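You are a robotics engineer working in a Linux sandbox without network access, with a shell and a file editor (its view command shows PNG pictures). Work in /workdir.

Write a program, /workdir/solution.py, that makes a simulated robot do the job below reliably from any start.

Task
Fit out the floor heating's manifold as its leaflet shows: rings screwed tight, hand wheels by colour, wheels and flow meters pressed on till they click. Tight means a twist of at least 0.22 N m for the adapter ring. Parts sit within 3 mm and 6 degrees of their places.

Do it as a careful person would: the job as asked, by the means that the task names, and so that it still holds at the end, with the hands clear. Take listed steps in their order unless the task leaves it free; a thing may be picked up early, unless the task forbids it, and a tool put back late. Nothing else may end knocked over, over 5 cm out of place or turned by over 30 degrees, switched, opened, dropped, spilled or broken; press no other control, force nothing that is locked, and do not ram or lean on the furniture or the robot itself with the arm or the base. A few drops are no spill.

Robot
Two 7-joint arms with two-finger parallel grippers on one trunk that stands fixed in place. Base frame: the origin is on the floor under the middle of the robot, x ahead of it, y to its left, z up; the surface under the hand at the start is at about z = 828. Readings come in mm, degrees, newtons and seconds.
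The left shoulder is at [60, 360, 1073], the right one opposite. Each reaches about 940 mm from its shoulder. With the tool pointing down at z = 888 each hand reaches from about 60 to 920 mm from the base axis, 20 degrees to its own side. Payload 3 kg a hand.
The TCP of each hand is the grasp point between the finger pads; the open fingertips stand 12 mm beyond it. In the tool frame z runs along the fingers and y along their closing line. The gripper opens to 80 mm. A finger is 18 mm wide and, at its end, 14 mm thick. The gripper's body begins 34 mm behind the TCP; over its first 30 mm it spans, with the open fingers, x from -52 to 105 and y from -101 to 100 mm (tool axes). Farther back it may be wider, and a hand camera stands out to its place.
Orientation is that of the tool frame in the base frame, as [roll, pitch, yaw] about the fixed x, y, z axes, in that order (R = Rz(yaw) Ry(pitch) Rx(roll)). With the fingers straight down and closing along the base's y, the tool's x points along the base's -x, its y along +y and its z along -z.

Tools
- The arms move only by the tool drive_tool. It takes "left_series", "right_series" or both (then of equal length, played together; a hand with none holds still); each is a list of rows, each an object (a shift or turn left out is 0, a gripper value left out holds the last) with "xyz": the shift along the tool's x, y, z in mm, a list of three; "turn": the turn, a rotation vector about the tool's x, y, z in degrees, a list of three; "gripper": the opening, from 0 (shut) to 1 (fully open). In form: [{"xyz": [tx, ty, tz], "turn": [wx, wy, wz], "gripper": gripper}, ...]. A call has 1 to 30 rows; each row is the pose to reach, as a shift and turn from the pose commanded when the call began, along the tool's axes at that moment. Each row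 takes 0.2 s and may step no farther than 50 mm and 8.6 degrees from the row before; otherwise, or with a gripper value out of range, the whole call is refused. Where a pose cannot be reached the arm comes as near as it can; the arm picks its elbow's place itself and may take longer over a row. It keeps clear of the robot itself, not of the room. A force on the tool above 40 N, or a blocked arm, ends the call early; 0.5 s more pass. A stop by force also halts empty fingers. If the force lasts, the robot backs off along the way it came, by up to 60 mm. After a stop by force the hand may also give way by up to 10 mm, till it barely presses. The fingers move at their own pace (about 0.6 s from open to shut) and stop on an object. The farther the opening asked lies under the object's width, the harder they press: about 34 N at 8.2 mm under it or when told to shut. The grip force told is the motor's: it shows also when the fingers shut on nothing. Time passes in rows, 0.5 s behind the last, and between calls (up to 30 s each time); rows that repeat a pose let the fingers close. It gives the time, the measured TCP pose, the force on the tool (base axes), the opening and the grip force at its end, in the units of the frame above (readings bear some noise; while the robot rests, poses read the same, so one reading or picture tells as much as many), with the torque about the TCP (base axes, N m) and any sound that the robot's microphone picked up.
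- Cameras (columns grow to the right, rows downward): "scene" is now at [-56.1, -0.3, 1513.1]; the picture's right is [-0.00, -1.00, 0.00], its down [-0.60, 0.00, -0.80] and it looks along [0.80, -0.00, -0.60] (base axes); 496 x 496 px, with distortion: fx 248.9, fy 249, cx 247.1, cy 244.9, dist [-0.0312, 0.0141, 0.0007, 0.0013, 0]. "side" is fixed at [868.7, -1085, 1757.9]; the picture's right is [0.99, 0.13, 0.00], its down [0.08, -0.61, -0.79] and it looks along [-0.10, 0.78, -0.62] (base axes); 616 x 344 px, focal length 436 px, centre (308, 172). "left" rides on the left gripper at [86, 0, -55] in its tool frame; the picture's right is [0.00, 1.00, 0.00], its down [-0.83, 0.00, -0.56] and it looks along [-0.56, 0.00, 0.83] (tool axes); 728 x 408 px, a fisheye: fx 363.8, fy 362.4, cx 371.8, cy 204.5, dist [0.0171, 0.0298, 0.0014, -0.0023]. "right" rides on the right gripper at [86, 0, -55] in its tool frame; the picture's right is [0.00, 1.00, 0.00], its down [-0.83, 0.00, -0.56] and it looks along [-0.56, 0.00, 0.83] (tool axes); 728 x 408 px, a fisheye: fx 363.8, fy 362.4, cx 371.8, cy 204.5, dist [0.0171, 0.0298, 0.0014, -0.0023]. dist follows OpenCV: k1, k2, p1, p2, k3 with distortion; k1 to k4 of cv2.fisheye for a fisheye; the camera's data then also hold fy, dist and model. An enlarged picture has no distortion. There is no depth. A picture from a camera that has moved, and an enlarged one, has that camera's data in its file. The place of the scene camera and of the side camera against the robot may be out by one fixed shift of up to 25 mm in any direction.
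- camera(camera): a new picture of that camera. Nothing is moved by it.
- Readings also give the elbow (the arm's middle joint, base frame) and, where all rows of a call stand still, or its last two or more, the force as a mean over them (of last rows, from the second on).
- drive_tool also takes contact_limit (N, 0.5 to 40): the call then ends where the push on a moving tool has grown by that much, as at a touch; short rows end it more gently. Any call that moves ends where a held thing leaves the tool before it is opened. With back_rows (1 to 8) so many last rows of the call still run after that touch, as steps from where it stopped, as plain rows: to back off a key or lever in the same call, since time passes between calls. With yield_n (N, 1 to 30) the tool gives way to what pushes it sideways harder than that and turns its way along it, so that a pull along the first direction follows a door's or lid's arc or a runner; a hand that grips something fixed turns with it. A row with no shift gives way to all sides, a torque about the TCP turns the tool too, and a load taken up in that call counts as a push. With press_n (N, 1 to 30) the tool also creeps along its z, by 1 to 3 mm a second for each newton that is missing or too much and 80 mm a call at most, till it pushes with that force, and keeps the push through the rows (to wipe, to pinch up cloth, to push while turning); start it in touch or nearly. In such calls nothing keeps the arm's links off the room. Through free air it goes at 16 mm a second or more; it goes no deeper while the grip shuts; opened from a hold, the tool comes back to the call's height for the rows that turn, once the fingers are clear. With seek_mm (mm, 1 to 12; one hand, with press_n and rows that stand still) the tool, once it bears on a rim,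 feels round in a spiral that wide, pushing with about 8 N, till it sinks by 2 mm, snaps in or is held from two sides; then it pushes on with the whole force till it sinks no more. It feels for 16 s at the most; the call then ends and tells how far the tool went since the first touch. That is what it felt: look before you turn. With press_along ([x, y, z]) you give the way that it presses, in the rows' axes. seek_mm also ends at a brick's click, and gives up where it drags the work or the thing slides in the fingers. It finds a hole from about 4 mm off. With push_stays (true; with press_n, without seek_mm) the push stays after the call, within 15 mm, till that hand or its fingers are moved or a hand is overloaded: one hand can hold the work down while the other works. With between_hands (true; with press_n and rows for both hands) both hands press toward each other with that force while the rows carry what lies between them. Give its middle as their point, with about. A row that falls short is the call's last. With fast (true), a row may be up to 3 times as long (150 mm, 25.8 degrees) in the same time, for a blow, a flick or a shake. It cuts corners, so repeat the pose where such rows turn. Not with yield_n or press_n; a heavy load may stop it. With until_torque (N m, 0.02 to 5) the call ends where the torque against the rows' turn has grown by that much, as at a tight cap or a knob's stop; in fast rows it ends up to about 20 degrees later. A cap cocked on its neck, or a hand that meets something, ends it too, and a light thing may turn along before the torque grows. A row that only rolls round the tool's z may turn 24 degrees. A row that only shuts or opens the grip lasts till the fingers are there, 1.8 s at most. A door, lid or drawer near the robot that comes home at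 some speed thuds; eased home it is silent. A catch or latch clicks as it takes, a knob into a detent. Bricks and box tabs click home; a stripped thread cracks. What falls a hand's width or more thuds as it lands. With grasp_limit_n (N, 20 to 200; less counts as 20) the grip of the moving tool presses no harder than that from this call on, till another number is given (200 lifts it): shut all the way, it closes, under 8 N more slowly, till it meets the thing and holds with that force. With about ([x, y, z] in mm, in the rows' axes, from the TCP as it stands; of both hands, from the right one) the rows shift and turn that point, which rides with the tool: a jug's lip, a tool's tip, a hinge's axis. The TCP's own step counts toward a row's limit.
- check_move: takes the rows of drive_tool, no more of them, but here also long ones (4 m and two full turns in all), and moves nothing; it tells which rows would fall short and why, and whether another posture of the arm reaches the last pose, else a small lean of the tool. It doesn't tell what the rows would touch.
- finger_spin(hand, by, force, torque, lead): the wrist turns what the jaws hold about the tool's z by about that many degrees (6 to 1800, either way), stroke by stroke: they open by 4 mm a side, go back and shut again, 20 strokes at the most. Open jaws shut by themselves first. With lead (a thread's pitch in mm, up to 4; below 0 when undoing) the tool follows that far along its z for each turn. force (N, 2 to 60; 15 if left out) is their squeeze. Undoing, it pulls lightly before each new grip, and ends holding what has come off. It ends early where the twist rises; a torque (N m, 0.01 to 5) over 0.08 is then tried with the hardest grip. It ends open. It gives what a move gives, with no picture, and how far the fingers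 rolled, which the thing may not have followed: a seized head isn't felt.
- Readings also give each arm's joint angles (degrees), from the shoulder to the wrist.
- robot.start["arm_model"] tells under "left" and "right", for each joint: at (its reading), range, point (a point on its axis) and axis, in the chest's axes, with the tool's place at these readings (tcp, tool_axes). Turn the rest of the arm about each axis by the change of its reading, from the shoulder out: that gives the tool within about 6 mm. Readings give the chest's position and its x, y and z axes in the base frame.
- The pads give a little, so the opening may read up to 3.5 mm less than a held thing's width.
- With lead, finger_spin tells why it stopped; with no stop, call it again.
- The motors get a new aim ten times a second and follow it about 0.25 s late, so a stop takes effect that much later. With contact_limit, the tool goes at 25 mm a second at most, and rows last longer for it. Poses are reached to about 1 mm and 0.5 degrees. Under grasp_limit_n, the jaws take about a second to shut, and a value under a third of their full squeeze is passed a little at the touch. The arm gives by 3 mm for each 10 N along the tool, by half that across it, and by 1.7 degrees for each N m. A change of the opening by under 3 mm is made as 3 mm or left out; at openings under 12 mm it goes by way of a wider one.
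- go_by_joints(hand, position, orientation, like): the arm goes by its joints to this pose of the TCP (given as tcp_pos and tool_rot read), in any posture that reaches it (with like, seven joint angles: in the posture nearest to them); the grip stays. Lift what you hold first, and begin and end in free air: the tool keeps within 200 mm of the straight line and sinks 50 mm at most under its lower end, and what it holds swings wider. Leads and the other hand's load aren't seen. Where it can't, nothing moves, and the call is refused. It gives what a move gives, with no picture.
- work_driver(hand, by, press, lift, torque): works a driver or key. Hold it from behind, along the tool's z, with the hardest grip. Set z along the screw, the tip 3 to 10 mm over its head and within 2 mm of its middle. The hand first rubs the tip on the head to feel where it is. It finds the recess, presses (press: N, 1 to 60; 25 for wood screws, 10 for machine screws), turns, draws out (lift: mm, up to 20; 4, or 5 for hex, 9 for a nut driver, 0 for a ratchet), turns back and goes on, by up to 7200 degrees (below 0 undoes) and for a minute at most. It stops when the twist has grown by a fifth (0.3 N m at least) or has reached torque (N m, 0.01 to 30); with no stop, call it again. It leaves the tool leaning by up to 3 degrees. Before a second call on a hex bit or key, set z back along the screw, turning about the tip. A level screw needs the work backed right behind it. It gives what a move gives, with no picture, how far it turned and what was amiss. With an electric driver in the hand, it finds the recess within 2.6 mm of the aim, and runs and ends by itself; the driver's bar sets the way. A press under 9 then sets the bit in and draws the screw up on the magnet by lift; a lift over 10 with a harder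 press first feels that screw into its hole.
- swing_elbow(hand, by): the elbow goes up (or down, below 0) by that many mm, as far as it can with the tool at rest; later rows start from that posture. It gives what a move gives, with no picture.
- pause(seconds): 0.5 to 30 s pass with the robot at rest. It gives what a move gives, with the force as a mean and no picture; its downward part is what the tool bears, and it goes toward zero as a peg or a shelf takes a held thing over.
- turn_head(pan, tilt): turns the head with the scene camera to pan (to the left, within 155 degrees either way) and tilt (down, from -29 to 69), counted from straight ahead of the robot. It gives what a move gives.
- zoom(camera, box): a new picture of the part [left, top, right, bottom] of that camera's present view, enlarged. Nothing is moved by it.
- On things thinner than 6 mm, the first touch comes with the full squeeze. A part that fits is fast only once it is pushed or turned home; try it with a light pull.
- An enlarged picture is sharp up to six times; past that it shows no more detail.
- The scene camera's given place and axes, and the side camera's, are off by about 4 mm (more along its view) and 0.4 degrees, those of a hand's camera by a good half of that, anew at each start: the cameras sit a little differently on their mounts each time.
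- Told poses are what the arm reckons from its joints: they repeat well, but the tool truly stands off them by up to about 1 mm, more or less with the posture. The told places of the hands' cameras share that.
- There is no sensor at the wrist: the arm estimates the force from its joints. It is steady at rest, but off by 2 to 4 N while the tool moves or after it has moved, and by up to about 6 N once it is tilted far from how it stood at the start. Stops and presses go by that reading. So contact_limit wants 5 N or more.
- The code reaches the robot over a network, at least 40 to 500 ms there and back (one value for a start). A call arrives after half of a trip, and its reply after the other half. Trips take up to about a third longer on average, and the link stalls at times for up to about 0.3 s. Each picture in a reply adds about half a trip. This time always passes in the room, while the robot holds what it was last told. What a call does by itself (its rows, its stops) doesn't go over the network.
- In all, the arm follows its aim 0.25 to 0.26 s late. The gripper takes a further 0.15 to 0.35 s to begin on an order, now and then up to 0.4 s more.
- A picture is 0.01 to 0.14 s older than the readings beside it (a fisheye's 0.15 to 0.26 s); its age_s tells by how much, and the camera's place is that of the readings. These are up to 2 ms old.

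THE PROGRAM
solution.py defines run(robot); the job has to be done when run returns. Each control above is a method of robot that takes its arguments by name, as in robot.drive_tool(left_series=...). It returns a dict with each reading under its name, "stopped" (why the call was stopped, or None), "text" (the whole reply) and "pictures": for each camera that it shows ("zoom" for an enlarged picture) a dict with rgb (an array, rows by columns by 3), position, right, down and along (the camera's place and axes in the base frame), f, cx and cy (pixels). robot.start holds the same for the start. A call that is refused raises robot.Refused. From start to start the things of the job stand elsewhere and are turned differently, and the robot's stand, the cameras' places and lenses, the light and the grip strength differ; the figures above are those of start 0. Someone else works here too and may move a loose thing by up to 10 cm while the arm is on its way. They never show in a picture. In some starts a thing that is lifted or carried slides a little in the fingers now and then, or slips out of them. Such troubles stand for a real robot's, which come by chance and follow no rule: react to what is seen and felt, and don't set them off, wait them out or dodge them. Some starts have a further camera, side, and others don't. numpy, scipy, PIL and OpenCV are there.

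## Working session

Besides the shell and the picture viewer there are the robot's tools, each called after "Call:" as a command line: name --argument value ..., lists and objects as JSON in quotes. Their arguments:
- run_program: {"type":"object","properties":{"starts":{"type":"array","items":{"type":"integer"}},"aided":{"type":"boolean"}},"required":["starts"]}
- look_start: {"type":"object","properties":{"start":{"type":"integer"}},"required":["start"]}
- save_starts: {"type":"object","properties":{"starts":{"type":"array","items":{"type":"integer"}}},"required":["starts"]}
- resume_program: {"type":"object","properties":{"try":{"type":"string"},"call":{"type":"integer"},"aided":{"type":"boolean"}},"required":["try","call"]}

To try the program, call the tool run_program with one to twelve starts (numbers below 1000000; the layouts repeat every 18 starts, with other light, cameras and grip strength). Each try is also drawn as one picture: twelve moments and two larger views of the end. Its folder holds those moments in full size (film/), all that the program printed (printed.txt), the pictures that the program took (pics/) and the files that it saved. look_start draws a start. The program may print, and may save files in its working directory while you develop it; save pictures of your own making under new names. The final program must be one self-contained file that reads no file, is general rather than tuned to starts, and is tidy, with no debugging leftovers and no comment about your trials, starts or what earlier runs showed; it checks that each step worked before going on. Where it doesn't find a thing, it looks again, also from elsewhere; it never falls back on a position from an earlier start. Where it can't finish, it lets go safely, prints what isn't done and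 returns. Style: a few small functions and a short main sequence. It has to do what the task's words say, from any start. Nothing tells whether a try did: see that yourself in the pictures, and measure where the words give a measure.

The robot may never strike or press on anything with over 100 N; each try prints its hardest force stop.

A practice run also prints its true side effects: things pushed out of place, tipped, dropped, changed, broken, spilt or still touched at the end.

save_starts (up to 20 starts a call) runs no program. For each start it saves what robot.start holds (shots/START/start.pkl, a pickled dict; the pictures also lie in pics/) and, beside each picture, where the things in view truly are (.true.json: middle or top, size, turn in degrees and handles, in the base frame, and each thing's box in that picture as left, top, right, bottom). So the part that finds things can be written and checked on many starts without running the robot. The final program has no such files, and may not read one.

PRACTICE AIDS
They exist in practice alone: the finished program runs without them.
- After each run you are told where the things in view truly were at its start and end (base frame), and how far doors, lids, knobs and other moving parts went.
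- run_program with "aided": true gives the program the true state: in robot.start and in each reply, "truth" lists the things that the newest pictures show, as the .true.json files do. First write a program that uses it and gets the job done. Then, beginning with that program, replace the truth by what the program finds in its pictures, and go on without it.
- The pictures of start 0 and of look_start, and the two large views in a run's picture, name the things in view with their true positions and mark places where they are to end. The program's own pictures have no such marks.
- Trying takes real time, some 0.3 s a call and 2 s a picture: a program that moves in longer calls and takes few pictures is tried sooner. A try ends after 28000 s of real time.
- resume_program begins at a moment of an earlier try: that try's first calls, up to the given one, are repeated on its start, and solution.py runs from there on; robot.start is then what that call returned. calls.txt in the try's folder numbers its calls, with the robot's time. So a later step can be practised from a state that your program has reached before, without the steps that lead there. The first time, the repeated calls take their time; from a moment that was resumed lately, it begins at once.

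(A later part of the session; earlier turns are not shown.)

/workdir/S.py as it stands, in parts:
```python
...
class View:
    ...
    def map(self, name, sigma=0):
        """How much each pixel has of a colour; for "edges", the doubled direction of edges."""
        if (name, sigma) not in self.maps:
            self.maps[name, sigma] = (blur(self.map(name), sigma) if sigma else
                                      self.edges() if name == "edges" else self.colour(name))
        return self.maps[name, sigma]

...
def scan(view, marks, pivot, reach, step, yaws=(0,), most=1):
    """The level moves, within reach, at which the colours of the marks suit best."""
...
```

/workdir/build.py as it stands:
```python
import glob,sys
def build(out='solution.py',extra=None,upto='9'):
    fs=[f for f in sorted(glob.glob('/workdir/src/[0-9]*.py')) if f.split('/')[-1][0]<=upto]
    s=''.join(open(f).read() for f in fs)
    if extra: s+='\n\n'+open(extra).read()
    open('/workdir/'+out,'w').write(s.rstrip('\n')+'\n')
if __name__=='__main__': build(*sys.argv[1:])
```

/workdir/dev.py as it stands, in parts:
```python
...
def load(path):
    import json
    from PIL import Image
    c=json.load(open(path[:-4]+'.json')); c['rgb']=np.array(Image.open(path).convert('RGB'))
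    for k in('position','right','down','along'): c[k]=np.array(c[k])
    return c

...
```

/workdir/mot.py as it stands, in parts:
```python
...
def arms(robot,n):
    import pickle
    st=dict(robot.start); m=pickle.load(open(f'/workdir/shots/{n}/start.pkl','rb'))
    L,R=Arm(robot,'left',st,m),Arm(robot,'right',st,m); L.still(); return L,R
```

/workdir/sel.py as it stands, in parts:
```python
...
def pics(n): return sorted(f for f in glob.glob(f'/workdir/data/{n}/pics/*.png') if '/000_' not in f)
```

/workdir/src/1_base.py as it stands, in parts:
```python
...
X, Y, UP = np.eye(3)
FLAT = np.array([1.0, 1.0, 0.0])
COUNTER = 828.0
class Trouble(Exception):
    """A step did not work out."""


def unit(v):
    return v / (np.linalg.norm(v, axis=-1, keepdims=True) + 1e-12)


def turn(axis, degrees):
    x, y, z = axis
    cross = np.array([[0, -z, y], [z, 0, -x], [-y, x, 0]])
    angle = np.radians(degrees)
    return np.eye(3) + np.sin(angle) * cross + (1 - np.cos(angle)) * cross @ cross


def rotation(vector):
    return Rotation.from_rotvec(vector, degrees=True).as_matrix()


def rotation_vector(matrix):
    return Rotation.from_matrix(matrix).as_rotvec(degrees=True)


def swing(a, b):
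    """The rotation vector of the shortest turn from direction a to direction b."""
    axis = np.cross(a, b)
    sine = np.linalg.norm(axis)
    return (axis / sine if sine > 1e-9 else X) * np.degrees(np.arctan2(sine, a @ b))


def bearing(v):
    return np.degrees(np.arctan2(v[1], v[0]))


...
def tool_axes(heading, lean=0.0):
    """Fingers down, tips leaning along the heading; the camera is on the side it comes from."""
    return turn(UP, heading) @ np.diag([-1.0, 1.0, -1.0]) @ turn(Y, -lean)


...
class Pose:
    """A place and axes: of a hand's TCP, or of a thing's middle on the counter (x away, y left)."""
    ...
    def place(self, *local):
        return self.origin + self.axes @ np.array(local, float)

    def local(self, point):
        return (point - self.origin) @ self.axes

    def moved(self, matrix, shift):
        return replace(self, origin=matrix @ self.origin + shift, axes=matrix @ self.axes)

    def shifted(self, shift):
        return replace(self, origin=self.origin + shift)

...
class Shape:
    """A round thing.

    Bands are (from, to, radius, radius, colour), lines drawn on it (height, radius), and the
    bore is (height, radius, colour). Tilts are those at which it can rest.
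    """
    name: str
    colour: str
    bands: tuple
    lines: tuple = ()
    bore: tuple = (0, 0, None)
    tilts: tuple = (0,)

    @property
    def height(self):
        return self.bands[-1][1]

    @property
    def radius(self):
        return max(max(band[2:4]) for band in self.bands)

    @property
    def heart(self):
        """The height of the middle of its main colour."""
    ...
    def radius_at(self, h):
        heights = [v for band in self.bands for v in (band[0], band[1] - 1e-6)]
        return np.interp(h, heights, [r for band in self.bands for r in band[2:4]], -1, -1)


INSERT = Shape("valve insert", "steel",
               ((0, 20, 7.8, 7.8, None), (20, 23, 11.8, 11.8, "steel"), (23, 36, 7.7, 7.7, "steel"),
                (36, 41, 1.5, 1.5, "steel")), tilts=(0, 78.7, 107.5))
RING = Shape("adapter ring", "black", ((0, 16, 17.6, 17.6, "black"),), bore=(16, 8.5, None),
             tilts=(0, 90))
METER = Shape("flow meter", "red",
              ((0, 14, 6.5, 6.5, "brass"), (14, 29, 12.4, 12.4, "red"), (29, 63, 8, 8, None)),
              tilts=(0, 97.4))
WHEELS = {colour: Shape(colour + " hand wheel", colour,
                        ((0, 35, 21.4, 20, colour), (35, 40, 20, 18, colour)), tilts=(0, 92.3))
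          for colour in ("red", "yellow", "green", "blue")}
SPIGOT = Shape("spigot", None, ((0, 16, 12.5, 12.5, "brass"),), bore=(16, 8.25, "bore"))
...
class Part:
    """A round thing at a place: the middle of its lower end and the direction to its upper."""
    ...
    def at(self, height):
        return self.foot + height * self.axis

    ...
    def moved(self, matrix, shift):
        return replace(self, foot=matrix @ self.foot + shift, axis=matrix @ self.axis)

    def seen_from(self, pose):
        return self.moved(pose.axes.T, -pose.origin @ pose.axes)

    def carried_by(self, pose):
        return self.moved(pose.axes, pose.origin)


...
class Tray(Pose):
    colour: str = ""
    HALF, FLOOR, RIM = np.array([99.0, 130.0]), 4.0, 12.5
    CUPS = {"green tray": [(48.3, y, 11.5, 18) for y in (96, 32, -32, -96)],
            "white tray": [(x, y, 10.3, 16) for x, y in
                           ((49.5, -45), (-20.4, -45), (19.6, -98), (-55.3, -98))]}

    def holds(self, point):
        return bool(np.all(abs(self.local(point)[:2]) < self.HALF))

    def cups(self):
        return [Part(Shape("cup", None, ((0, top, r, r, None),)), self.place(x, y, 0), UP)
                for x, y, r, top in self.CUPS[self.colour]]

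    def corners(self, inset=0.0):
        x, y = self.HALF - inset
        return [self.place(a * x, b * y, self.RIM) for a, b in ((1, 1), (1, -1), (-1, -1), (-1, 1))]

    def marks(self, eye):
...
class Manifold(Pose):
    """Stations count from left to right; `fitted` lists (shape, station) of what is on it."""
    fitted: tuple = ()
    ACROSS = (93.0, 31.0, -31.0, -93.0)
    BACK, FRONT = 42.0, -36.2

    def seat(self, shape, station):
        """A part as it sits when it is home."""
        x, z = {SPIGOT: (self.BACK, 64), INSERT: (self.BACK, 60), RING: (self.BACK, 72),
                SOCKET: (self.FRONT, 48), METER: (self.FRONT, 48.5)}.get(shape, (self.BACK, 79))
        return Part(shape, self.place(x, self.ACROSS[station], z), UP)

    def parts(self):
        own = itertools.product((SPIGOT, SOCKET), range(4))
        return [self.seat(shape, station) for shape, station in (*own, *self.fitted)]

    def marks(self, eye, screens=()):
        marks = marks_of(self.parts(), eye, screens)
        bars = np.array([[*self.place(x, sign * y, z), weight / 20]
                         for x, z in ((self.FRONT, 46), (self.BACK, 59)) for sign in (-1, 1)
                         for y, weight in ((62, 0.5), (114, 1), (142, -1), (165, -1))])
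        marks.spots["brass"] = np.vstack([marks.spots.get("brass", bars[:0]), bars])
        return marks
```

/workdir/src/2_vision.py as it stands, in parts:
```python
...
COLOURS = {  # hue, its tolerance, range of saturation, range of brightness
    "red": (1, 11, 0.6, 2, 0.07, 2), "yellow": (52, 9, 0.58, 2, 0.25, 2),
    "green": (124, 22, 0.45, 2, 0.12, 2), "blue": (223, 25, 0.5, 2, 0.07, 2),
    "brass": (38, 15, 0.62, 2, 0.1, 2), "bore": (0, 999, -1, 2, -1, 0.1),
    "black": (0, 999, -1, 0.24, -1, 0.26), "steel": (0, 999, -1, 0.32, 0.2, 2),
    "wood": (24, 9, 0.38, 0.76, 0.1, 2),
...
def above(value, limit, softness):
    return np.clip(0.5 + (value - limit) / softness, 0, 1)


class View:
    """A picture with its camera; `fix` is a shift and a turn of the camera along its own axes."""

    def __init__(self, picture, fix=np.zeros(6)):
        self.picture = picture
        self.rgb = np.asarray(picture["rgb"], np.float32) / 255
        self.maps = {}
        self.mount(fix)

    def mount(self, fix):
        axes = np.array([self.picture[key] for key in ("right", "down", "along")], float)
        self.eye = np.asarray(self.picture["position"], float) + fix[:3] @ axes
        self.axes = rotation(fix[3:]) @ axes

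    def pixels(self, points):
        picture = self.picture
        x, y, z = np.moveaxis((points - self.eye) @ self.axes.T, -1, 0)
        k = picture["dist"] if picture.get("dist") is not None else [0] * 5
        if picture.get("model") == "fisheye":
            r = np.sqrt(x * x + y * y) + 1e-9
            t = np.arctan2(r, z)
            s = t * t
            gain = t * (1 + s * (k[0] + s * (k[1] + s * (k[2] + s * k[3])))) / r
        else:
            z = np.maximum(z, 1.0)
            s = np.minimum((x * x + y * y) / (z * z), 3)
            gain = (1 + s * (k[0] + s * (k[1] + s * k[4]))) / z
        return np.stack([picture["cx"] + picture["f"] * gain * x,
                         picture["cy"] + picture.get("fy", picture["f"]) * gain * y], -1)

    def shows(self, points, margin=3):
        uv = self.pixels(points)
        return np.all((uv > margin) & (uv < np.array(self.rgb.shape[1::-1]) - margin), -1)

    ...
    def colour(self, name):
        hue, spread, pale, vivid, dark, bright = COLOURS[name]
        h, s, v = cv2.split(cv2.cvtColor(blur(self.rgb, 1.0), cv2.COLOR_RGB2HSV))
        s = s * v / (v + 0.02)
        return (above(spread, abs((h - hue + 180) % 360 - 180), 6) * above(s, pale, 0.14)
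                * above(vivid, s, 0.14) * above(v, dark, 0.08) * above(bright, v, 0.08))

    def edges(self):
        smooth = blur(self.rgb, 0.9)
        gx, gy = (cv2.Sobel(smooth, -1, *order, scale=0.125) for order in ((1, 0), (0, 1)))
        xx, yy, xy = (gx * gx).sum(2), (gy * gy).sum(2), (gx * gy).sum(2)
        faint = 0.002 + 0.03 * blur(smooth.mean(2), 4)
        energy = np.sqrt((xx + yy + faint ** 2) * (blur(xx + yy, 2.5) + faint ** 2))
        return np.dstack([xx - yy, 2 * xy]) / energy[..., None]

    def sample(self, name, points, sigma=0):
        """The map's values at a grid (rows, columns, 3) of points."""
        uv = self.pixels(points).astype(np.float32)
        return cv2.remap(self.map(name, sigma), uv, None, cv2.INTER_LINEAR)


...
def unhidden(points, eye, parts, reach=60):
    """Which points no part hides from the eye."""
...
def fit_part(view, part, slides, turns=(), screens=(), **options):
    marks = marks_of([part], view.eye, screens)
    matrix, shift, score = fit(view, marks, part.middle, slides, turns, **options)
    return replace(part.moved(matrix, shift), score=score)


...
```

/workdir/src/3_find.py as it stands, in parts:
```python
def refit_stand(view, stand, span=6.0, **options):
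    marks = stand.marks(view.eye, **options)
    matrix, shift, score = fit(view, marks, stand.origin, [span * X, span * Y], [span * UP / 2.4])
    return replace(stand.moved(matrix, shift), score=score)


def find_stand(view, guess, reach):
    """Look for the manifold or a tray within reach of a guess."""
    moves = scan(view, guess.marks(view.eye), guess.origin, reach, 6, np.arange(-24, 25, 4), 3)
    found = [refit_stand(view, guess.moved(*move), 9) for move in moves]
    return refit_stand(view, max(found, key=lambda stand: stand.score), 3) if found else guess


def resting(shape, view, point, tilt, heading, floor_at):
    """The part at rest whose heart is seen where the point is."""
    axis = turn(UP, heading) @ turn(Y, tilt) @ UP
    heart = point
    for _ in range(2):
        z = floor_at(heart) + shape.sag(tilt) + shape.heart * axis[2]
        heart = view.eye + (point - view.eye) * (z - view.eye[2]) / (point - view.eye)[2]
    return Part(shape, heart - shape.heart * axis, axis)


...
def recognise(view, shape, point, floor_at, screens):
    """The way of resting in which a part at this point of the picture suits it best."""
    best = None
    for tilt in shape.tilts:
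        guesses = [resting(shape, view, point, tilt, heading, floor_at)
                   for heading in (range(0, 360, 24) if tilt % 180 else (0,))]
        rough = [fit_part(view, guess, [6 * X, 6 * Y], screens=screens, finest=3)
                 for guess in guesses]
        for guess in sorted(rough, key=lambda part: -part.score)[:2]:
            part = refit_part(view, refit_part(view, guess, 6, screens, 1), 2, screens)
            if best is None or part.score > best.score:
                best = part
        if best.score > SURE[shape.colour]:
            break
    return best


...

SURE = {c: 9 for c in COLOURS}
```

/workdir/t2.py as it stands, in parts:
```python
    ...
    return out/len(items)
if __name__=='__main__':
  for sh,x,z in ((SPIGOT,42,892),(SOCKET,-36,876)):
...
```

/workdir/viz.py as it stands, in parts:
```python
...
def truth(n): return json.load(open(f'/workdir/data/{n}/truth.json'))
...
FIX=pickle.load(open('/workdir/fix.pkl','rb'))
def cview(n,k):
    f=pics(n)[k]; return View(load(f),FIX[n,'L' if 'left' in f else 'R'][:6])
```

View /workdir/pics/z.png

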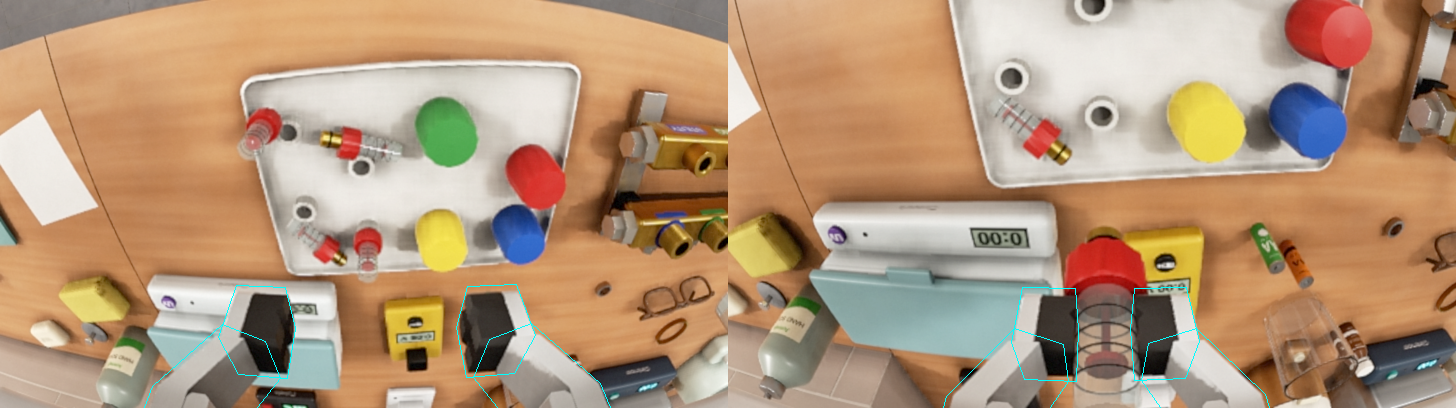

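```bash
cd /workdir && python3 - <<'E'
s=open('src/2_vision.py').read()
s=s.replace('''        self.maps = {}
        self.mount(fix)
''','''        self.free = np.ones(self.rgb.shape[:2], np.float32)
        self.maps = {}
        self.mount(fix)

    def hide(self, corners):
        """Disregard what lies behind a solid with these corners."""
        cv2.fillConvexPoly(self.free, cv2.convexHull(self.pixels(corners).astype(np.int32)), 0)
''')
s=s.replace('''        return (above(spread, abs((h - hue + 180) % 360 - 180), 6) * above(s, pale, 0.14)
                * above(vivid, s, 0.14) * above(v, dark, 0.08) * above(bright, v, 0.08))''','''        return (above(spread, abs((h - hue + 180) % 360 - 180), 6) * above(s, pale, 0.14)
                * above(vivid, s, 0.14) * above(v, dark, 0.08) * above(bright, v, 0.08) * self.free)''')
s=s.replace("np.dstack([xx - yy, 2 * xy]) / energy[..., None]","np.dstack([xx - yy, 2 * xy]) * (self.free / energy)[..., None]")
s=s.replace('''        k = picture["dist"] if picture.get("dist") is not None else [0] * 5
        if picture.get("model") == "fisheye":
            r = np.sqrt(x * x + y * y) + 1e-9
            t = np.arctan2(r, z)
            s = t * t
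            gain = t * (1 + s * (k[0] + s * (k[1] + s * (k[2] + s * k[3])))) / r
        else:
            z = np.maximum(z, 1.0)
            s = np.minimum((x * x + y * y) / (z * z), 3)
            gain = (1 + s * (k[0] + s * (k[1] + s * k[4]))) / z
        return np.stack([picture["cx"] + picture["f"] * gain * x,
                         picture["cy"] + picture.get("fy", picture["f"]) * gain * y], -1)
''','''        k, r = picture["dist"], np.sqrt(x * x + y * y) + 1e-9
        t = np.arctan2(r, z)
        s = t * t
        gain = t * (1 + s * (k[0] + s * (k[1] + s * (k[2] + s * k[3])))) / r
        return np.stack([picture["cx"] + picture["f"] * gain * x,
                         picture["cy"] + picture["fy"] * gain * y], -1)
''')
s=s.replace('"""A picture with its camera;','"""A hand camera\'s picture;')
open('src/2_vision.py','w').write(s)

s=open('src/3_find.py').read()
s=s.replace('\n\nSURE = {c: 9 for c in COLOURS}','')
s=s.replace("if best.score > SURE[shape.colour]:","if best.score > shape.doubt + 0.5:")
s=s.rstrip('\n')+'''


def sightings(view, manifold):
    """Where the mouths of the manifold's sockets and spigots are: on it, and in the picture."""
    rows = []
    for part in manifold.parts():
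        seen = fit_part(view, part, [4 * X, 4 * Y], finest=0.08)
        if view.shows(part.at(16), 25) and seen.score > 1.2:
            rows.append([*manifold.local(part.at(16)), *view.pixels(seen.at(16))])
    return np.reshape(rows, (-1, 5))


def camera_fix(views, manifold):
    """How a camera sits on its mount, from several views of the manifold; and the misfit."""
    seen = [sightings(view, refit_stand(view, manifold, 9)) for view in views]
    if sum(len(rows) > 3 for rows in seen) < 3:
        return np.zeros(6), np.inf

    def misses(values):
        axes, origin = turn(UP, values[6]) @ manifold.axes, manifold.origin + [*values[7:], 0]
        errors = [values[:6] / [1.5, 1.5, 3, 0.25, 0.25, 0.25]]
        for view, rows in zip(views, seen):
            view.mount(values[:6])
            errors.append((view.pixels(rows[:, :3] @ axes.T + origin) - rows[:, 3:]).ravel() / 0.3)
        return np.concatenate(errors)

    best = least_squares(misses, np.zeros(9), loss="soft_l1")
    return best.x[:6], 0.3 * np.median(abs(best.fun))


def wood_ends(view, start, direction, length):
    """How far the bare counter is seen to go on from a point."""
    points = start + np.arange(length)[:, None] * direction
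    other = (view.sample("wood", points[None])[0] < 0.4) & view.shows(points)
    solid = np.convolve(other, np.ones(10), "valid") > 9.5
    return solid.argmax() if solid.any() else length


def find_leaflet(view, tray):
    """The middle of the near end of the leaflet, which stands left of a tray."""
    rows, side = np.arange(-40, 41, 10), Tray.HALF[1] + 4
    gaps = [side + wood_ends(view, tray.place(x, side, 0), tray.axes[:, 1], 150) for x in rows]
    slope = np.clip(np.median(np.subtract(gaps[4:], gaps[:-4])) / 40, -0.25, 0.25)
    return Pose(tray.place(0, np.median(gaps), 0), turn(UP, np.degrees(slope)) @ tray.axes)


def collar_colours(view, manifold):
    """The colour that is marked round each spigot."""
    rim = [r * turn(UP, angle) @ X for angle in range(0, 360, 10) for r in (14, 16)]
    spigots = [manifold.seat(SPIGOT, station) for station in range(4)]
    collars = np.array([spigot.at(-5) + rim for spigot in spigots])
    seen = [unhidden(points, view.eye, spigots) for points in collars]
    shares = {colour: (view.sample(colour, collars) * seen).sum(1) for colour in WHEELS}
    return max(itertools.permutations(WHEELS),
               key=lambda order: sum(shares[colour][k] for k, colour in enumerate(order)))
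'''
open('src/3_find.py','w').write(s)

s=open('src/1_base.py').read()
s=s.replace('''    bore is (height, radius, colour). Tilts are those at which it can rest.
    """''','''    bore is (height, radius, colour). Tilts are those at which it can rest. Grips are the heights
    down to which the fingertips may reach. It comes to rest `proud` above its seat.
    """''')
s=s.replace('''    tilts: tuple = (0,)
''','''    tilts: tuple = (0,)
    grips: tuple = ()
    proud: float = 0.0
    doubt: float = 1.15  # a lower likeness than this is taken for something else
''')
s=s.replace('''(36, 41, 1.5, 1.5, "steel")), tilts=(0, 78.7, 107.5))''','''(36, 41, 1.5, 1.5, "steel")), tilts=(0, 78.7, 107.5), grips=(24,), doubt=0.95)''')
s=s.replace('''             tilts=(0, 90))''','''             tilts=(0, 90), grips=(3,), proud=4)''')
s=s.replace('''              tilts=(0, 97.4))''','''              tilts=(0, 97.4), grips=(30, 15), proud=1.5, doubt=0.92)''')
s=s.replace('''(35, 40, 20, 18, colour)), tilts=(0, 92.3))''','''(35, 40, 20, 18, colour)),
                        tilts=(0, 92.3), grips=(17,), proud=1.2)''')
open('src/1_base.py','w').write(s)
E
cat > t15.py <<'E'
from viz import *
TR=pickle.load(open('trays.pkl','rb'))
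for n in range(18):
    m=truth(n)[0]; line=f'{n:2d}'; t=time.time()
    for side,ks in (('L',(4,5,6)),('R',(7,8,9))):
        V=[View(load(pics(n)[k])) for k in ks]
        M=find_stand(V[0],Manifold(np.array([700.,0,COUNTER]),np.eye(3)),(200,250))
        fix,mis=camera_fix(V,M); M=refit_stand(V[0],M)
        line+=f" {side} {M.score:.2f} {(M.origin-m['centre'])[:2].round(1)} d{(fix-FIX[n,side][:6]).round(1)} {mis:.2f} "+''.join(c[0] for c in collar_colours(V[0],M))
    G=Tray(*TR[n,'green tray'],colour='green tray'); Lf=find_leaflet(cview(n,2),G); L2=find_leaflet(cview(n,0),G)
    v=cview(n,0)
    print(line,'leaf',[(round(G.local(l.origin)[1]-130),round(bearing(G.axes.T@l.axes[:,0]))) for l in (Lf,L2)],'edge',[90+int(wood_ends(v,M.place(-90,y,0),-X,150)) for y in (-105,105)],round(time.time()-t,1))
E
python3 t15.py
```

```text
 0 L 1.93 [ 0.2 -0.2] d[ 0.   0.1 -0.1  0.  -0.   0.1] 0.18 rygb R 1.85 [-0.3  0.3] d[ 0.1  0.2 -0.1 -0.   0.   0.1] 0.12 rygb leaf [(34, -9), (35, -9)] edge [196, 201] 4.2
 1 L 1.93 [0.7 0.5] d[-0.1 -0.3  0.1  0.1 -0.1  0.2] 0.19 rygb R 1.97 [0.2 0.3] d[ 0.4 -0.1  0.4 -0.   0.1 -0.1] 0.18 rygb leaf [(71, -6), (72, -6)] edge [142, 149] 3.6
 2 L 1.77 [1.2 0.8] d[-1.2 -0.4  0.1  0.1 -0.5  0.8] 0.16 rygb R 1.84 [ 0.9 -1.2] d[-0.2 -0.1  0.2 -0.  -0.1  0.1] 0.19 rygb leaf [(25, -9), (25, -7)] edge [176, 187] 3.5
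 3 L 1.90 [-0.9 -0.4] d[ 0.2 -0.1  0.4 -0.   0.1 -0.2] 0.22 rygb R 1.85 [-0.  -0.4] d[ 0.5 -0.3  0.4  0.   0.2 -0.2] 0.23 rygb leaf [(72, 4), (72, 4)] edge [194, 202] 3.7
 4 L 1.83 [0.1 0.4] d[ 1.   0.1 -0.1 -0.   0.3 -0.3] 0.13 rygb R 1.89 [-0.9  1.2] d[-0.  -0.3  0.1  0.1  0.  -0.1] 0.18 rygb leaf [(25, -6), (26, -6)] edge [184, 185] 3.7
 5 L 1.82 [1.3 1. ] d[-0.1 -0.1 -0.3  0.1 -0.1  0.2] 0.14 rygb R 1.83 [ 1.1 -0.2] d[ 0.5  0.2 -0.1 -0.   0.1  0.1] 0.20 rygb leaf [(71, 0), (72, 0)] edge [181, 174] 3.5
 6 L 1.93 [0.3 0.1] d[ 0.1 -0.3  0.3  0.   0.  -0. ] 0.18 rygb R 1.90 [0.4 0.3] d[-0.   0.1 -0.2 -0.  -0.   0.1] 0.16 rygb leaf [(39, 0), (41, 0)] edge [148, 141] 3.6
 7 L 2.01 [-0.4  0. ] d[ 0.4  0.1 -0.3  0.   0.1  0.1] 0.15 rygb R 1.90 [-0.  -1.9] d[ 0.2  0.2 -0.3  0.   0.1 -0.1] 0.13 rygb leaf [(78, -6), (78, -6)] edge [170, 132] 4.3
 8 L 1.85 [-0.1 -0.1] d[ 0.1  0.2 -0.3 -0.   0.  -0.1] 0.15 rygb R 1.57 [0.2 1.8] d[ 0.   0.2 -0.1 -0.1 -0.1  0.3] 0.14 rygb leaf [(60, 0), (59, 0)] edge [202, 206] 3.9
 9 L 1.85 [0.6 0.3] d[ 1.1 -0.6  0.2  0.1  0.3 -0. ] 0.18 rygb R 1.86 [-0.   0.1] d[ 0.2  0.2 -0.3  0.   0.1 -0.1] 0.16 rygb leaf [(86, -9), (85, -9)] edge [179, 172] 3.6
10 L 2.00 [ 0.  -0.3] d[ 0.9 -0.2  0.1  0.   0.3 -0.2] 0.18 rygb R 1.90 [ 0.3 -0. ] d[ 0.4  0.1 -0.1 -0.   0.1 -0. ] 0.15 rygb leaf [(52, -4), (51, -3)] edge [155, 164] 3.6
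11 L 1.92 [-0.4 -0.3] d[ 0.3 -0.1  0.   0.   0.1 -0. ] 0.15 rygb R 1.91 [ 0.3 -0.3] d[ 0.7  0.   0.2 -0.1  0.2  0. ] 0.19 rygb leaf [(79, -1), (79, -1)] edge [151, 154] 3.4
12 L 1.80 [ 0.2 -0.4] d[ 0.   0.2 -0.3 -0.   0.  -0. ] 0.20 rygb R 1.82 [-0.6  0.3] d[-0.6  0.1  0.  -0.  -0.2  0.3] 0.16 rygb leaf [(85, 0), (85, 0)] edge [182, 190] 3.5
13 L 1.91 [-0.2 -1. ] d[ 0.3  0.1 -0.2 -0.   0.1 -0.1] 0.16 rygb R 1.86 [-0.5  1.5] d[-1.8  0.4 -0.1 -0.1 -0.7  0.9] 0.23 rygb leaf [(28, -6), (28, -7)] edge [136, 141] 3.8
14 L 1.61 [ 0.4 -0.1] d[ 0.2 -0.   0.1 -0.   0.1 -0.1] 0.19 rygb R 1.78 [0.4 0. ] d[-0.4  0.7 -0.3 -0.2 -0.2  0.4] 0.13 rygb leaf [(77, -3), (80, -3)] edge [201, 207] 3.7
15 L 1.97 [0.5 2.3] d[ 0.2 -0.3  0.2  0.1  0.   0.2] 0.26 rygb R 1.90 [-0.8  0.6] d[ 0.7  0.2 -0.2 -0.   0.2 -0.1] 0.21 rygb leaf [(82, -3), (82, -3)] edge [140, 131] 3.7
16 L 1.89 [ 0.5 -0.5] d[ 0.1  0.1 -0.  -0.   0.  -0.1] 0.18 rygb R 1.35 [ -7.8 -61.7] d[ 0.3  0.4 -0.3 -0.1  0.1 -0.1] 0.14 ygbr leaf [(61, 1), (62, 1)] edge [169, 200] 3.6
17 L 1.96 [0.8 0.8] d[ 0.1 -0.3  0.2  0.1  0.   0.1] 0.19 rygb R 1.94 [0.1 0.1] d[-1.1  0.1  0.1 -0.1 -0.3 -0. ] 0.24 rygb leaf [(33, 1), (34, 1)] edge [203, 166] 3.6
```

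```bash
cd /workdir && cat > src/4_arm.py <<'E'


# --------------------------------------------------------------------------------- the arms

class Chain:
    """An arm's joints, to foresee what it reaches and where its wrist will be."""

    def __init__(self, start, side):
        model = start["arm_model"][side]
        chest = Pose(np.array(start["chest position"]), np.array(start["chest axes"]).T)
        self.rest = np.array(model["at"])
        self.points = np.array([chest.place(*point) for point in model["point"]])
        self.axes = unit(np.array(model["axis"]) @ chest.axes.T)
        self.tool = Pose(chest.place(*model["tcp"]),
                         Rotation.from_matrix(chest.axes @ np.array(model["tool_axes"]).T).as_matrix())
        self.low, self.high = np.array(model["range"]).T + [[6], [-6]]
        self.low[3] = 34  # the elbow is never stretched out
        self.shoulder = self.points[1]

    def posture(self, joints):
        """The tool's pose, and a point and the direction of each joint's axis."""
        matrix, shift, points, axes = np.eye(3), np.zeros(3), [], []
        for point, axis, angle in zip(self.points, self.axes, joints - self.rest):
            points.append(matrix @ point + shift)
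            axes.append(matrix @ axis)
            matrix = matrix @ turn(axis, angle)
            shift = points[-1] - matrix @ point
        return self.tool.moved(matrix, shift), np.array(points), np.array(axes)

    def solve(self, goal, joints):
        """Joint angles near the given ones that put the tool at a pose, or None."""
        def step_for(jacobian, error):
            return jacobian.T @ np.linalg.solve(jacobian @ jacobian.T + 1e-3 * np.eye(6), error)

        for _ in range(25):
            tool, points, axes = self.posture(joints)
            error = np.r_[(goal.origin - tool.origin) / 300,
                          np.radians(rotation_vector(goal.axes @ tool.axes.T))]
            if np.linalg.norm(error) < 3e-3:
                return joints
            error *= min(1, 0.4 / np.linalg.norm(error))
            jacobian = np.vstack([np.cross(axes, tool.origin - points).T / 300, axes.T])
            step = step_for(jacobian, error)
            jacobian[:, np.where(step < 0, joints <= self.low, joints >= self.high)] = 0
            joints = np.clip(joints + np.degrees(step_for(jacobian, error)), self.low, self.high)
        return None

    def track(self, poses, joints):
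        """The joint angles at each of a row of poses, or None if one is out of reach."""
        track = []
        for pose in poses:
            joints = self.solve(pose, joints)
            if joints is None:
                return None
            track.append(joints)
        return track

    def leg(self, start, goal, joints, stride=1):
        """Poses and joint angles from start to goal, rolling whichever way the wrist allows."""
        for rolling in (0, 1):
            poses = between(start, goal, 40 * stride, 7.5 * stride, rolling)
            track = self.track(poses, joints)
            if track:
                return poses, track
        return None

    def wrist(self, joints):
        """Balls (x, y, z, radius) that cover the wrist and the forearm."""
        _, points, axes = self.posture(joints)
        back = unit(points[3] - points[4])
        centres = [points[4], points[4] + 70 * axes[5], points[4] + 70 * axes[5] + 90 * back,
                   points[4] + 200 * back]
        return np.column_stack([centres, [60, 60, 55, 70]])


def between(start, goal, step, angle, long_way=False):
    """Poses along the straight way from start to goal; the hand may roll the long way round."""
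    tip = swing(UP, start.axes.T @ goal.axes[:, 2])
    roll = rotation_vector(rotation(-tip) @ start.axes.T @ goal.axes)[2]
    roll -= np.copysign(360, roll) * long_way
    shift = goal.origin - start.origin
    count = 1 + int(max(np.linalg.norm(shift) / step, (np.linalg.norm(tip) + abs(roll)) / angle))
    return [Pose(start.origin + t * shift, start.axes @ rotation(t * tip) @ turn(UP, t * roll))
            for t in np.arange(1, count + 1) / count]


class Arm:
    """One arm with its gripper and camera. What it holds is kept in the tool's frame."""
    OPEN, HOLD = 80.0, 34.0

    def __init__(self, robot, side):
        self.robot, self.side, self.chain = robot, side, Chain(robot.start, side)
        self.fix, self.held = np.zeros(6), None
        self.note(robot.start)
        outward = np.sign(self.chain.shoulder[1])
        self.park = Pose(np.array([430, 420 * outward, 1130.0]), tool_axes(0))
        self.park_joints = self.chain.leg(self.pose, self.park, self.joints)[1][-1]

    def note(self, reply):
        def reading(name):
            return np.array(reply[f"{self.side}_{name}"], float)

        axes = Rotation.from_euler("xyz", reading("tool_rot"), degrees=True).as_matrix()
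        self.pose, self.joints = Pose(reading("tcp_pos"), axes), reading("joint angles")
        self.force, self.width = reading("force"), float(reading("width"))
        if self.held and self.width < 5:
            raise Lost(f"the {self.held.shape.name} has slipped out of the fingers")
        return reply

    def drive(self, rows, **options):
        return self.note(self.robot.drive_tool(**{self.side + "_series": rows}, **options))

    def rows(self, poses, width=None):
        grip = {} if width is None else {"gripper": min(width / self.OPEN, 1)}
        return [{"xyz": self.pose.local(pose.origin).tolist(), **grip,
                 "turn": rotation_vector(self.pose.axes.T @ pose.axes).tolist()} for pose in poses]

    def follow(self, poses, width=None):
        """Go through the poses in free air, and come to rest at the last."""
        poses = [*poses, poses[-1]]
        for first in range(0, len(poses), 20):
            piece = poses[first:first + 20]
            stopped = self.drive(self.rows(piece, width))["stopped"]
            if stopped or np.linalg.norm(self.pose.origin - piece[-1].origin) > 6:
                raise Trouble(f"the {self.side} hand did not get there: {stopped}")

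    def go(self, goal, width=None):
        self.follow(between(self.pose, goal, 40, 7.5), width)

    def go_exactly(self, goal, width=None):
        for _ in range(3):
            self.go(goal, width)
            if np.linalg.norm(self.pose.origin - goal.origin) < 0.4:
                break

    def feel_to(self, goal, limit=6):
        """Go slowly; tell whether something was touched on the way."""
        rows = self.rows(between(self.pose, goal, 10, 7.5)[:30])
        return bool(self.drive(rows, contact_limit=limit)["stopped"])

    def shift(self, shift, **options):
        """Move the aim of the hand, which under a load is not where the hand is."""
        return self.drive(self.rows(between(self.pose, self.pose.shifted(shift), 4, 7.5)), **options)

    def set_jaws(self, width, force=HOLD):
        self.drive([{"gripper": min(width / self.OPEN, 1)}] * 2, grasp_limit_n=force)

    def release(self, width):
        self.held = None
        self.set_jaws(width)

    def look(self):
        view = View(self.robot.camera(camera=self.side)["pictures"][self.side], self.fix)
        for sign, outline_ in itertools.product((-1, 1), (PAD, FINGER)):
            view.hide(np.array([self.pose.place(x, sign * (self.width / 2 + y), z)
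                                for x in (-9.5, 9.5) for y, z in outline_]))
        return view

    @property
    def load(self):
        """What it holds, in the base frame."""
        return self.held.carried_by(self.pose)
E
cat > src/5_plan.py <<'E'


# --------------------------------------------------------------------------------- planning

PAD = ((0, -6), (0, 12), (14.5, 12), (14.5, -6))  # outlines: outward from the jaw, along the tool
FINGER = ((0, -6), (14.5, -2), (27, -22), (27, -36), (8, -36))
TOO_DEAR = 40.0


def grid(*spans):
    return np.array(list(itertools.product(*(np.linspace(*span) for span in spans))))


def hand_balls(width):
    """Balls (x, y, z, radius) in the tool's frame that cover the hand and its camera."""
    finger = np.vstack([grid((-9.5, 9.5, 5), (0, 14.5, 4), (12, 12, 1)),
                        grid((-9.5, 9.5, 2), (0, 14.5, 2), (-2, 5, 2)),
                        grid((-9.5, 9.5, 2), (21, 21, 1), (-12, -12, 1)),
                        grid((-9.5, 9.5, 2), (27, 27, 1), (-22, -22, 1))]) + width / 2 * Y
    points = np.vstack([finger, finger * [1, -1, 1],
                        grid((-20, 20, 4), (-101, 101, 15), (-34, -34, 1)),
                        grid((-32, 32, 2), (-101, 101, 9), (-100, -60, 2)),
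                        grid((-52, -52, 1), (-30, 30, 6), (-83, -47, 2))])
    return np.vstack([np.column_stack([points, np.zeros(len(points))]),
                      [[92, 0, -66, 21], [55, 0, -80, 20], [0, 0, -130, 46], [0, 0, -190, 48]]])


def part_balls(part):
    heights = np.linspace(0, part.shape.height - 1e-3, 8)
    return np.array([[*part.at(h), part.shape.radius_at(h)] for h in heights])


def carried(balls, pose):
    return np.column_stack([balls[:, :3] @ pose.axes.T + pose.origin, balls[:, 3]])


def block(centre, along, half, top, radius=0.0, margin=6.0):
    """An upright box with rounded corners, of which a margin should stay free."""
    return [*centre[:2], *unit(along * FLAT + 1e-9 * X)[:2], *half, radius, top, margin]


def box(stand, xs, ys, height, margin=6.0):
    return block(stand.place(np.mean(xs), np.mean(ys), 0), stand.axes[:, 0],
                 (np.ptp(xs) / 2, np.ptp(ys) / 2), COUNTER + height, margin=margin)


def part_blocks(part):
    sine, blocks = np.linalg.norm(part.axis[:2]), []
    for low, high, r0, r1, _ in part.shape.bands:
        radius = max(r0, r1)
        top = max(part.at(low)[2], part.at(high)[2]) + radius * sine
        blocks.append(block(part.at((low + high) / 2), part.axis,
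                            ((high - low) / 2 * sine, radius * sine), top, radius * (1 - sine)))
    return blocks


def tray_blocks(tray):
    x, y = tray.HALF
    rims = [box(tray, (s * x, s * (x - 4)), (-y, y), tray.RIM, 3) for s in (-1, 1)]
    rims += [box(tray, (-x, x), (s * y, s * (y - 4)), tray.RIM, 3) for s in (-1, 1)]
    behind = [box(tray, (x + gap, 500), (-y - 60, y + 60), height, 12)
              for gap, height in tray.BEHIND[tray.colour]]
    return [box(tray, (-x, x), (-y, y), tray.FLOOR, 2), *rims, *behind,
            *(blocks for cup in tray.cups() for blocks in part_blocks(cup))]


def manifold_blocks(manifold):
    return [box(manifold, (-53, -19), (-158, 158), 48), box(manifold, (25, 59), (-158, 158), 60),
            box(manifold, (-78, 78), (-120, 120), 8),
            *(blocks for part in manifold.parts() for blocks in part_blocks(part))]


def leaflet_blocks(leaflet):
    return [box(leaflet, xs, (0, 300), height, 25) for xs, height in
            (((-150, 150), 50), ((-115, 125), 115), ((-85, 95), 175), ((-50, 65), 235))]


def crowding(balls, blocks):
    """The cost of coming as near to the blocks as the balls do."""
    blocks = blocks[blocks[:, 7] + blocks[:, 8] > (balls[:, 2] - balls[:, 3]).min()]
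    x, y, dx, dy, long, wide, radius, top, margin = blocks.T
    x, y = balls[:, :1] - x, balls[:, 1:2] - y
    along, across = abs(x * dx + y * dy) - long, abs(y * dx - x * dy) - wide
    aside = np.where((along > 0) & (across > 0), np.hypot(along, across), np.maximum(along, across))
    aside, over = aside - radius, balls[:, 2:3] - top
    gaps = np.where((aside > 0) & (over > 0), np.hypot(aside, over), np.maximum(aside, over))
    lack = np.maximum(1 - (gaps - balls[:, 3:]).min(0) / margin, 0)
    return float(np.sum(6 * lack ** 2 + 60 * np.maximum(lack - 1, 0)))


@dataclass(eq=False)
class Option:
    """A pose of the hand, with the width of what it grips and how much wider the jaws open."""
    pose: Pose
    cost: float = 0.0
    span: float = 0.0
    slack: float = 0.0
    held: Part = None

    @property
    def opening(self):
        return self.span + self.slack


def awkwardness(arm, pose):
    """Upright hands are liked best, with the camera towards the robot."""
    outward = unit((pose.origin - arm.chain.shoulder) * FLAT + 400 * X)
    return (pose.lean / 30) ** 2 + 0.5 * (1 + pose.axes[:, 0] @ outward)


def strain(arm, pose, blocks):
    """The cost of the arm's posture at a pose."""
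    chain = arm.chain
    if np.linalg.norm(pose.place(0, 0, -207) - chain.shoulder) > 810:
        return np.inf
    leg = chain.leg(arm.park, pose, arm.park_joints, stride=4)
    if leg is None:
        return np.inf
    joints = leg[1][-1]
    room = np.minimum(joints - chain.low, chain.high - joints)
    return 4 * np.sum(np.maximum(1 - room / 16, 0) ** 2) + crowding(chain.wrist(joints), blocks)


def cheapest(arm, options, blocks, limit=TOO_DEAR):
    """The option that suits the arm and the room best, with its whole cost; or None."""
    hands, rated, best = {}, [], None
    for option in options:
        if option.pose.lean < 53 and option.cost < limit:
            if option.opening not in hands:
                hands[option.opening] = hand_balls(option.opening)
            cost = crowding(carried(hands[option.opening], option.pose), blocks)
            rated.append(replace(option, cost=option.cost + cost + awkwardness(arm, option.pose)))
    for option in sorted(rated, key=lambda option: option.cost):
        if option.cost >= limit:
            break
        option.cost += strain(arm, option.pose, blocks)
        if option.cost < limit:
            best, limit = option, option.cost
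    return best


def slanted_grasps(part):
    """Grasps from the part's upper end, after which it can be set down upright."""
    frame, options = rotation(swing(UP, part.axis)), []
    for spin, slant in itertools.product(range(0, 360, 12), (0, 12, 24, 36, 45, 51, -24, -45, -51)):
        axes = frame @ tool_axes(bearing(part.axis) + spin, slant)
        if abs(axes[2, 1]) > 0.25 or axes[2, 2] > -0.6:
            continue
        for tips, bite in itertools.product(part.shape.grips, (9, 6.5) if part.tilt > 30 else (0,)):
            span = 2 * part.shape.radius_at(tips + 4)
            lift = unit(UP - part.axis[2] * part.axis) * (part.tilt > 30)
            origin = (part.at(tips + pad_reach(-part.axis @ axes))
                      + lift * (pad_reach(-lift @ axes) - bite))
            pose = Pose(origin, axes)
            cost = 2 * part.shape.grips.index(tips) + (bite == 6.5)
            options += [Option(pose, cost + dear, span, slack, part.seen_from(pose))
                        for slack, dear in ((16, 0), (8, 2))]
    return options


def pad_reach(direction):
    """How far the pads extend from the TCP in a direction of the tool's frame."""
    return 9 * abs(direction[0]) + max(12 * direction[2], -6 * direction[2])


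def pinches(part):
    """Grasps from straight above of a part that lies, good for turning it."""
    shape, options = part.shape, []
    sides = [((low + high) / 2, 2 * max(r0, r1), 0)
             for low, high, r0, r1, _ in shape.bands if high - low > 12]
    ends = [(shape.height / 2, shape.height, 90)]
    for (h, span, yaw), flip, tip, bite in itertools.product(
            sides + ends, (0, 180), (0, -12, 12), (9, 6.5, 4)):
        axes = turn(part.axis, tip) @ tool_axes(bearing(part.axis) + yaw + flip)
        pose = Pose(part.at(h) + (bite - 12) * axes[:, 2], axes)
        cost = (9 - bite) ** 2 / 5 + yaw / 30
        options += [Option(pose, cost + dear, span, slack, part.seen_from(pose))
                    for slack, dear in ((14, 0), (7, 2))]
    return options


def placements(grasp, target):
    """The poses at which what a grasp holds is at the target."""
    aligned = rotation(swing(grasp.held.axis, target.axis))
    turned = [turn(target.axis, spin) @ aligned for spin in range(0, 360, 10)]
    return [replace(grasp, pose=Pose(target.foot - axes @ grasp.held.foot, axes), cost=0, slack=10)
            for axes in turned]


def viewpoints(point, distance, heading=0.0):
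    """Poses from which the camera has a point in the middle of its free view."""
    options = []
    for turned, lean, farther in itertools.product((0, -20, 20, -45, 45), (0, 12, 24), (0, 40, 90)):
        axes, far = tool_axes(heading + turned, lean), distance + farther
        cost = (turned / 15) ** 2 + (lean / 15) ** 2 + farther / 20
        options.append(Option(Pose(point - axes @ [-0.2 * far, 0, far], axes), cost, Arm.OPEN))
    return options


def detours(arm, goal):
    """Ever more roundabout ways to a pose, as lists of stops."""
    def aloft(pose, height, back):
        inward = unit((arm.chain.shoulder - pose.origin) * FLAT)
        return pose.shifted(back * inward + max(height - pose.origin[2], 0) * UP)

    for height, back in ((0, 0), (1020, 0), (1020, 50), (1060, 120), (1110, 50), (1110, 200)):
        start, end = aloft(arm.pose, height, back), aloft(goal, height, back)
        yield [start, end, goal]
        yield [start, Pose(end.origin, start.axes), end, goal]
        yield [start, Pose(start.origin, end.axes), end, goal]
    yield [start, Pose(arm.park.origin, start.axes), arm.park, Pose(arm.park.origin, end.axes), end, goal]


def way_through(arm, stops):
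    poses, track = [arm.pose], [arm.joints]
    for stop in stops:
        if not np.allclose(stop.place(50, 50, 0), poses[-1].place(50, 50, 0), atol=0.2):
            leg = arm.chain.leg(poses[-1], stop, track[-1])
            if leg is None:
                return None
            poses, track = poses + leg[0], track + leg[1]
    return poses, track


def free_way(arm, goal, blocks):
    """Poses that lead to the goal and come no nearer to anything than its ends do."""
    blocks = blocks.copy()
    blocks[:, 8] = np.maximum(blocks[:, 8], 25)
    balls = hand_balls(Arm.OPEN)
    if arm.held:
        balls = np.vstack([balls, part_balls(arm.held)])
    ways = []
    for stops in detours(arm, goal):
        way = way_through(arm, stops)
        if way:
            costs = [crowding(np.vstack([carried(balls, pose), arm.chain.wrist(joints)]), blocks)
                     for pose, joints in zip(*way)]
            ways.append((max(costs) - max(costs[0], costs[-1]), way[0]))
            if ways[-1][0] < 0.1:
                break
    excess, poses = min(ways, key=lambda way: way[0], default=(np.inf, None))
    if excess > 6:
        raise Trouble(f"there is no free way for the {arm.side} hand")
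    return poses
E
python3 - <<'E'
s=open('/workdir/src/1_base.py').read()
s=s.replace('''    """A step did not work out."""
''','''    """A step did not work out."""


class Lost(Trouble):
    """A part has left the fingers."""
''')
s=s.replace('''
    def holds(self, point):''','''    BEHIND = {"green tray": [(55, 260)],  # room that is left to other things: (gap, height)
              "white tray": [(18, 35), (48, 60), (100, 260)]}
    REPEATS = ()

    def holds(self, point):''')
s=s.replace('''    BACK, FRONT = 42.0, -36.2
''','''    BACK, FRONT = 42.0, -36.2
    REPEATS = (-62.0, 62.0)  # shifted sideways by these, it looks much the same
''')
open('/workdir/src/1_base.py','w').write(s)
s=open('/workdir/src/3_find.py').read()
old=s[s.index('def find_stand'):s.index('def resting')]
new='''def likeliest(things):
    return max(things, key=lambda thing: thing.score)


def find_stand(view, guess, reach):
    """Look for the manifold or a tray within reach of a guess."""
    moves = scan(view, guess.marks(view.eye), guess.origin, reach, 6, np.arange(-24, 25, 4), 3)
    best = likeliest([refit_stand(view, guess, 9),
                      *(refit_stand(view, guess.moved(*move), 9) for move in moves)])
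    alike = [refit_stand(view, best.shifted(y * best.axes[:, 1]), 9) for y in guess.REPEATS]
    return refit_stand(view, likeliest([best, *alike]), 3)


'''
s=s.replace(old,new)
open('/workdir/src/3_find.py','w').write(s)
E
cat > t16.py <<'E'
from viz import *
import sys
class Fake: pass
TR=pickle.load(open('trays.pkl','rb'))
RES={}
for k in ('meter','insert','ring','wheel'): RES.update(pickle.load(open(f'res_{k}.pkl','rb')))
def setup(n):
    r=Fake(); r.start=pickle.load(open(f'shots/{n}/start.pkl','rb')); L,R=Arm(r,'left'),Arm(r,'right')
    m=truth(n)[0]; M=Manifold(np.array([*m['centre'][:2],COUNTER]),turn(UP,m['yaw']+90))
    G,W=(Tray(*TR[n,c],colour=c) for c in ('green tray','white tray')); leaf=find_leaflet(cview(n,2),G)
    P={sh:[Part(sh,f,a) for f,a,s in RES[n,sh.name][:1 if 'wheel' in sh.name else 4]] for sh in (INSERT,RING,METER,*WHEELS.values())}
    return L,R,M,G,W,leaf,P
def desc(o):
    if o is None: return 'NONE'
    sl=np.degrees(np.arctan2(*(-o.held.axis[[0,2]])))
    return f"{o.cost:.1f}(h{bearing(-o.pose.axes[:,0]):.0f},s{sl:.0f})"
if __name__=='__main__':
  for n in map(int,sys.argv[1:]):
    t=time.time(); L,R,M,G,W,leaf,P=setup(n); M0=M
    behind=box(M,(135,500),(-200,200),260,12)
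    M=M.shifted(-X*min(max(M.origin[0]-710,0),85))
    def room(): return np.array([block(np.zeros(3),X,(2000,2000),COUNTER,margin=2),behind,*tray_blocks(G),*tray_blocks(W),*manifold_blocks(M),*leaflet_blocks(leaf),*(b for ps in P.values() for p in ps for b in part_blocks(p))])
    line=f'{n} '
    for arm,sh,st in [(L,s,k) for s in (INSERT,RING) for k in (3,2,1,0)]+[(R,w,k) for k,w in enumerate(WHEELS.values())]+[(R,METER,k) for k in range(4)]:
        if sh is METER: M=replace(M0,fitted=M.fitted)
        B=room(); cache={}; opts=[]
        for p in P[sh]:
            for g in slanted_grasps(p):
                key=tuple(np.round(np.r_[g.held.axis*20,g.held.foot/4]))
                if key not in cache: cache[key]=cheapest(arm,placements(g,M.seat(sh,st)),B)
                if cache[key]: g.cost+=cache[key].cost; g.p=p; opts.append(g)
        g=cheapest(arm,opts,B)
        if g is None:
            g=cheapest(arm,[o for p in P[sh] for o in pinches(p)],B); line+=' pinch'
        line+=' '+desc(g)
        p=min(P[sh],key=lambda p:np.linalg.norm(p.foot-g.held.carried_by(g.pose).foot)) if g else P[sh][0]
        P[sh].remove(p); M=replace(M,fitted=M.fitted+((sh,st),))
        if st==(0 if arm is L else 3): line+=' |'
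    print(line,round(time.time()-t))
E
python3 t16.py 0 14
```

```text
0  1.2(h-0,s12) 1.2(h-0,s12) 2.3(h36,s12) 2.9(h60,s24) | 0.3(h-0,s12) 0.4(h-0,s12) 0.2(h-48,s-0) 2.4(h84,s-0) | 0.3(h12,s12) 0.5(h36,s12) 0.4(h-0,s12) 0.4(h-0,s12) | 0.9(h-0,s-0) 9.3(h76,s51) pinch 7.5(h22,s180) pinch 8.5(h67,s-97) | 10
14  3.0(h-12,s24) 2.0(h-12,s12) 1.2(h-12,s12) 2.7(h36,s24) | 1.8(h-0,s24) 0.9(h-12,s12) 0.6(h-72,s12) 19.6(h-0,s24) | 0.4(h-12,s12) 0.1(h-36,s-0) 0.1(h-0,s-0) 0.1(h-0,s-0) | 0.9(h-12,s12) 13.2(h-169,s51) 17.4(h-162,s45) pinch 4.0(h15,s-97) | 11
```

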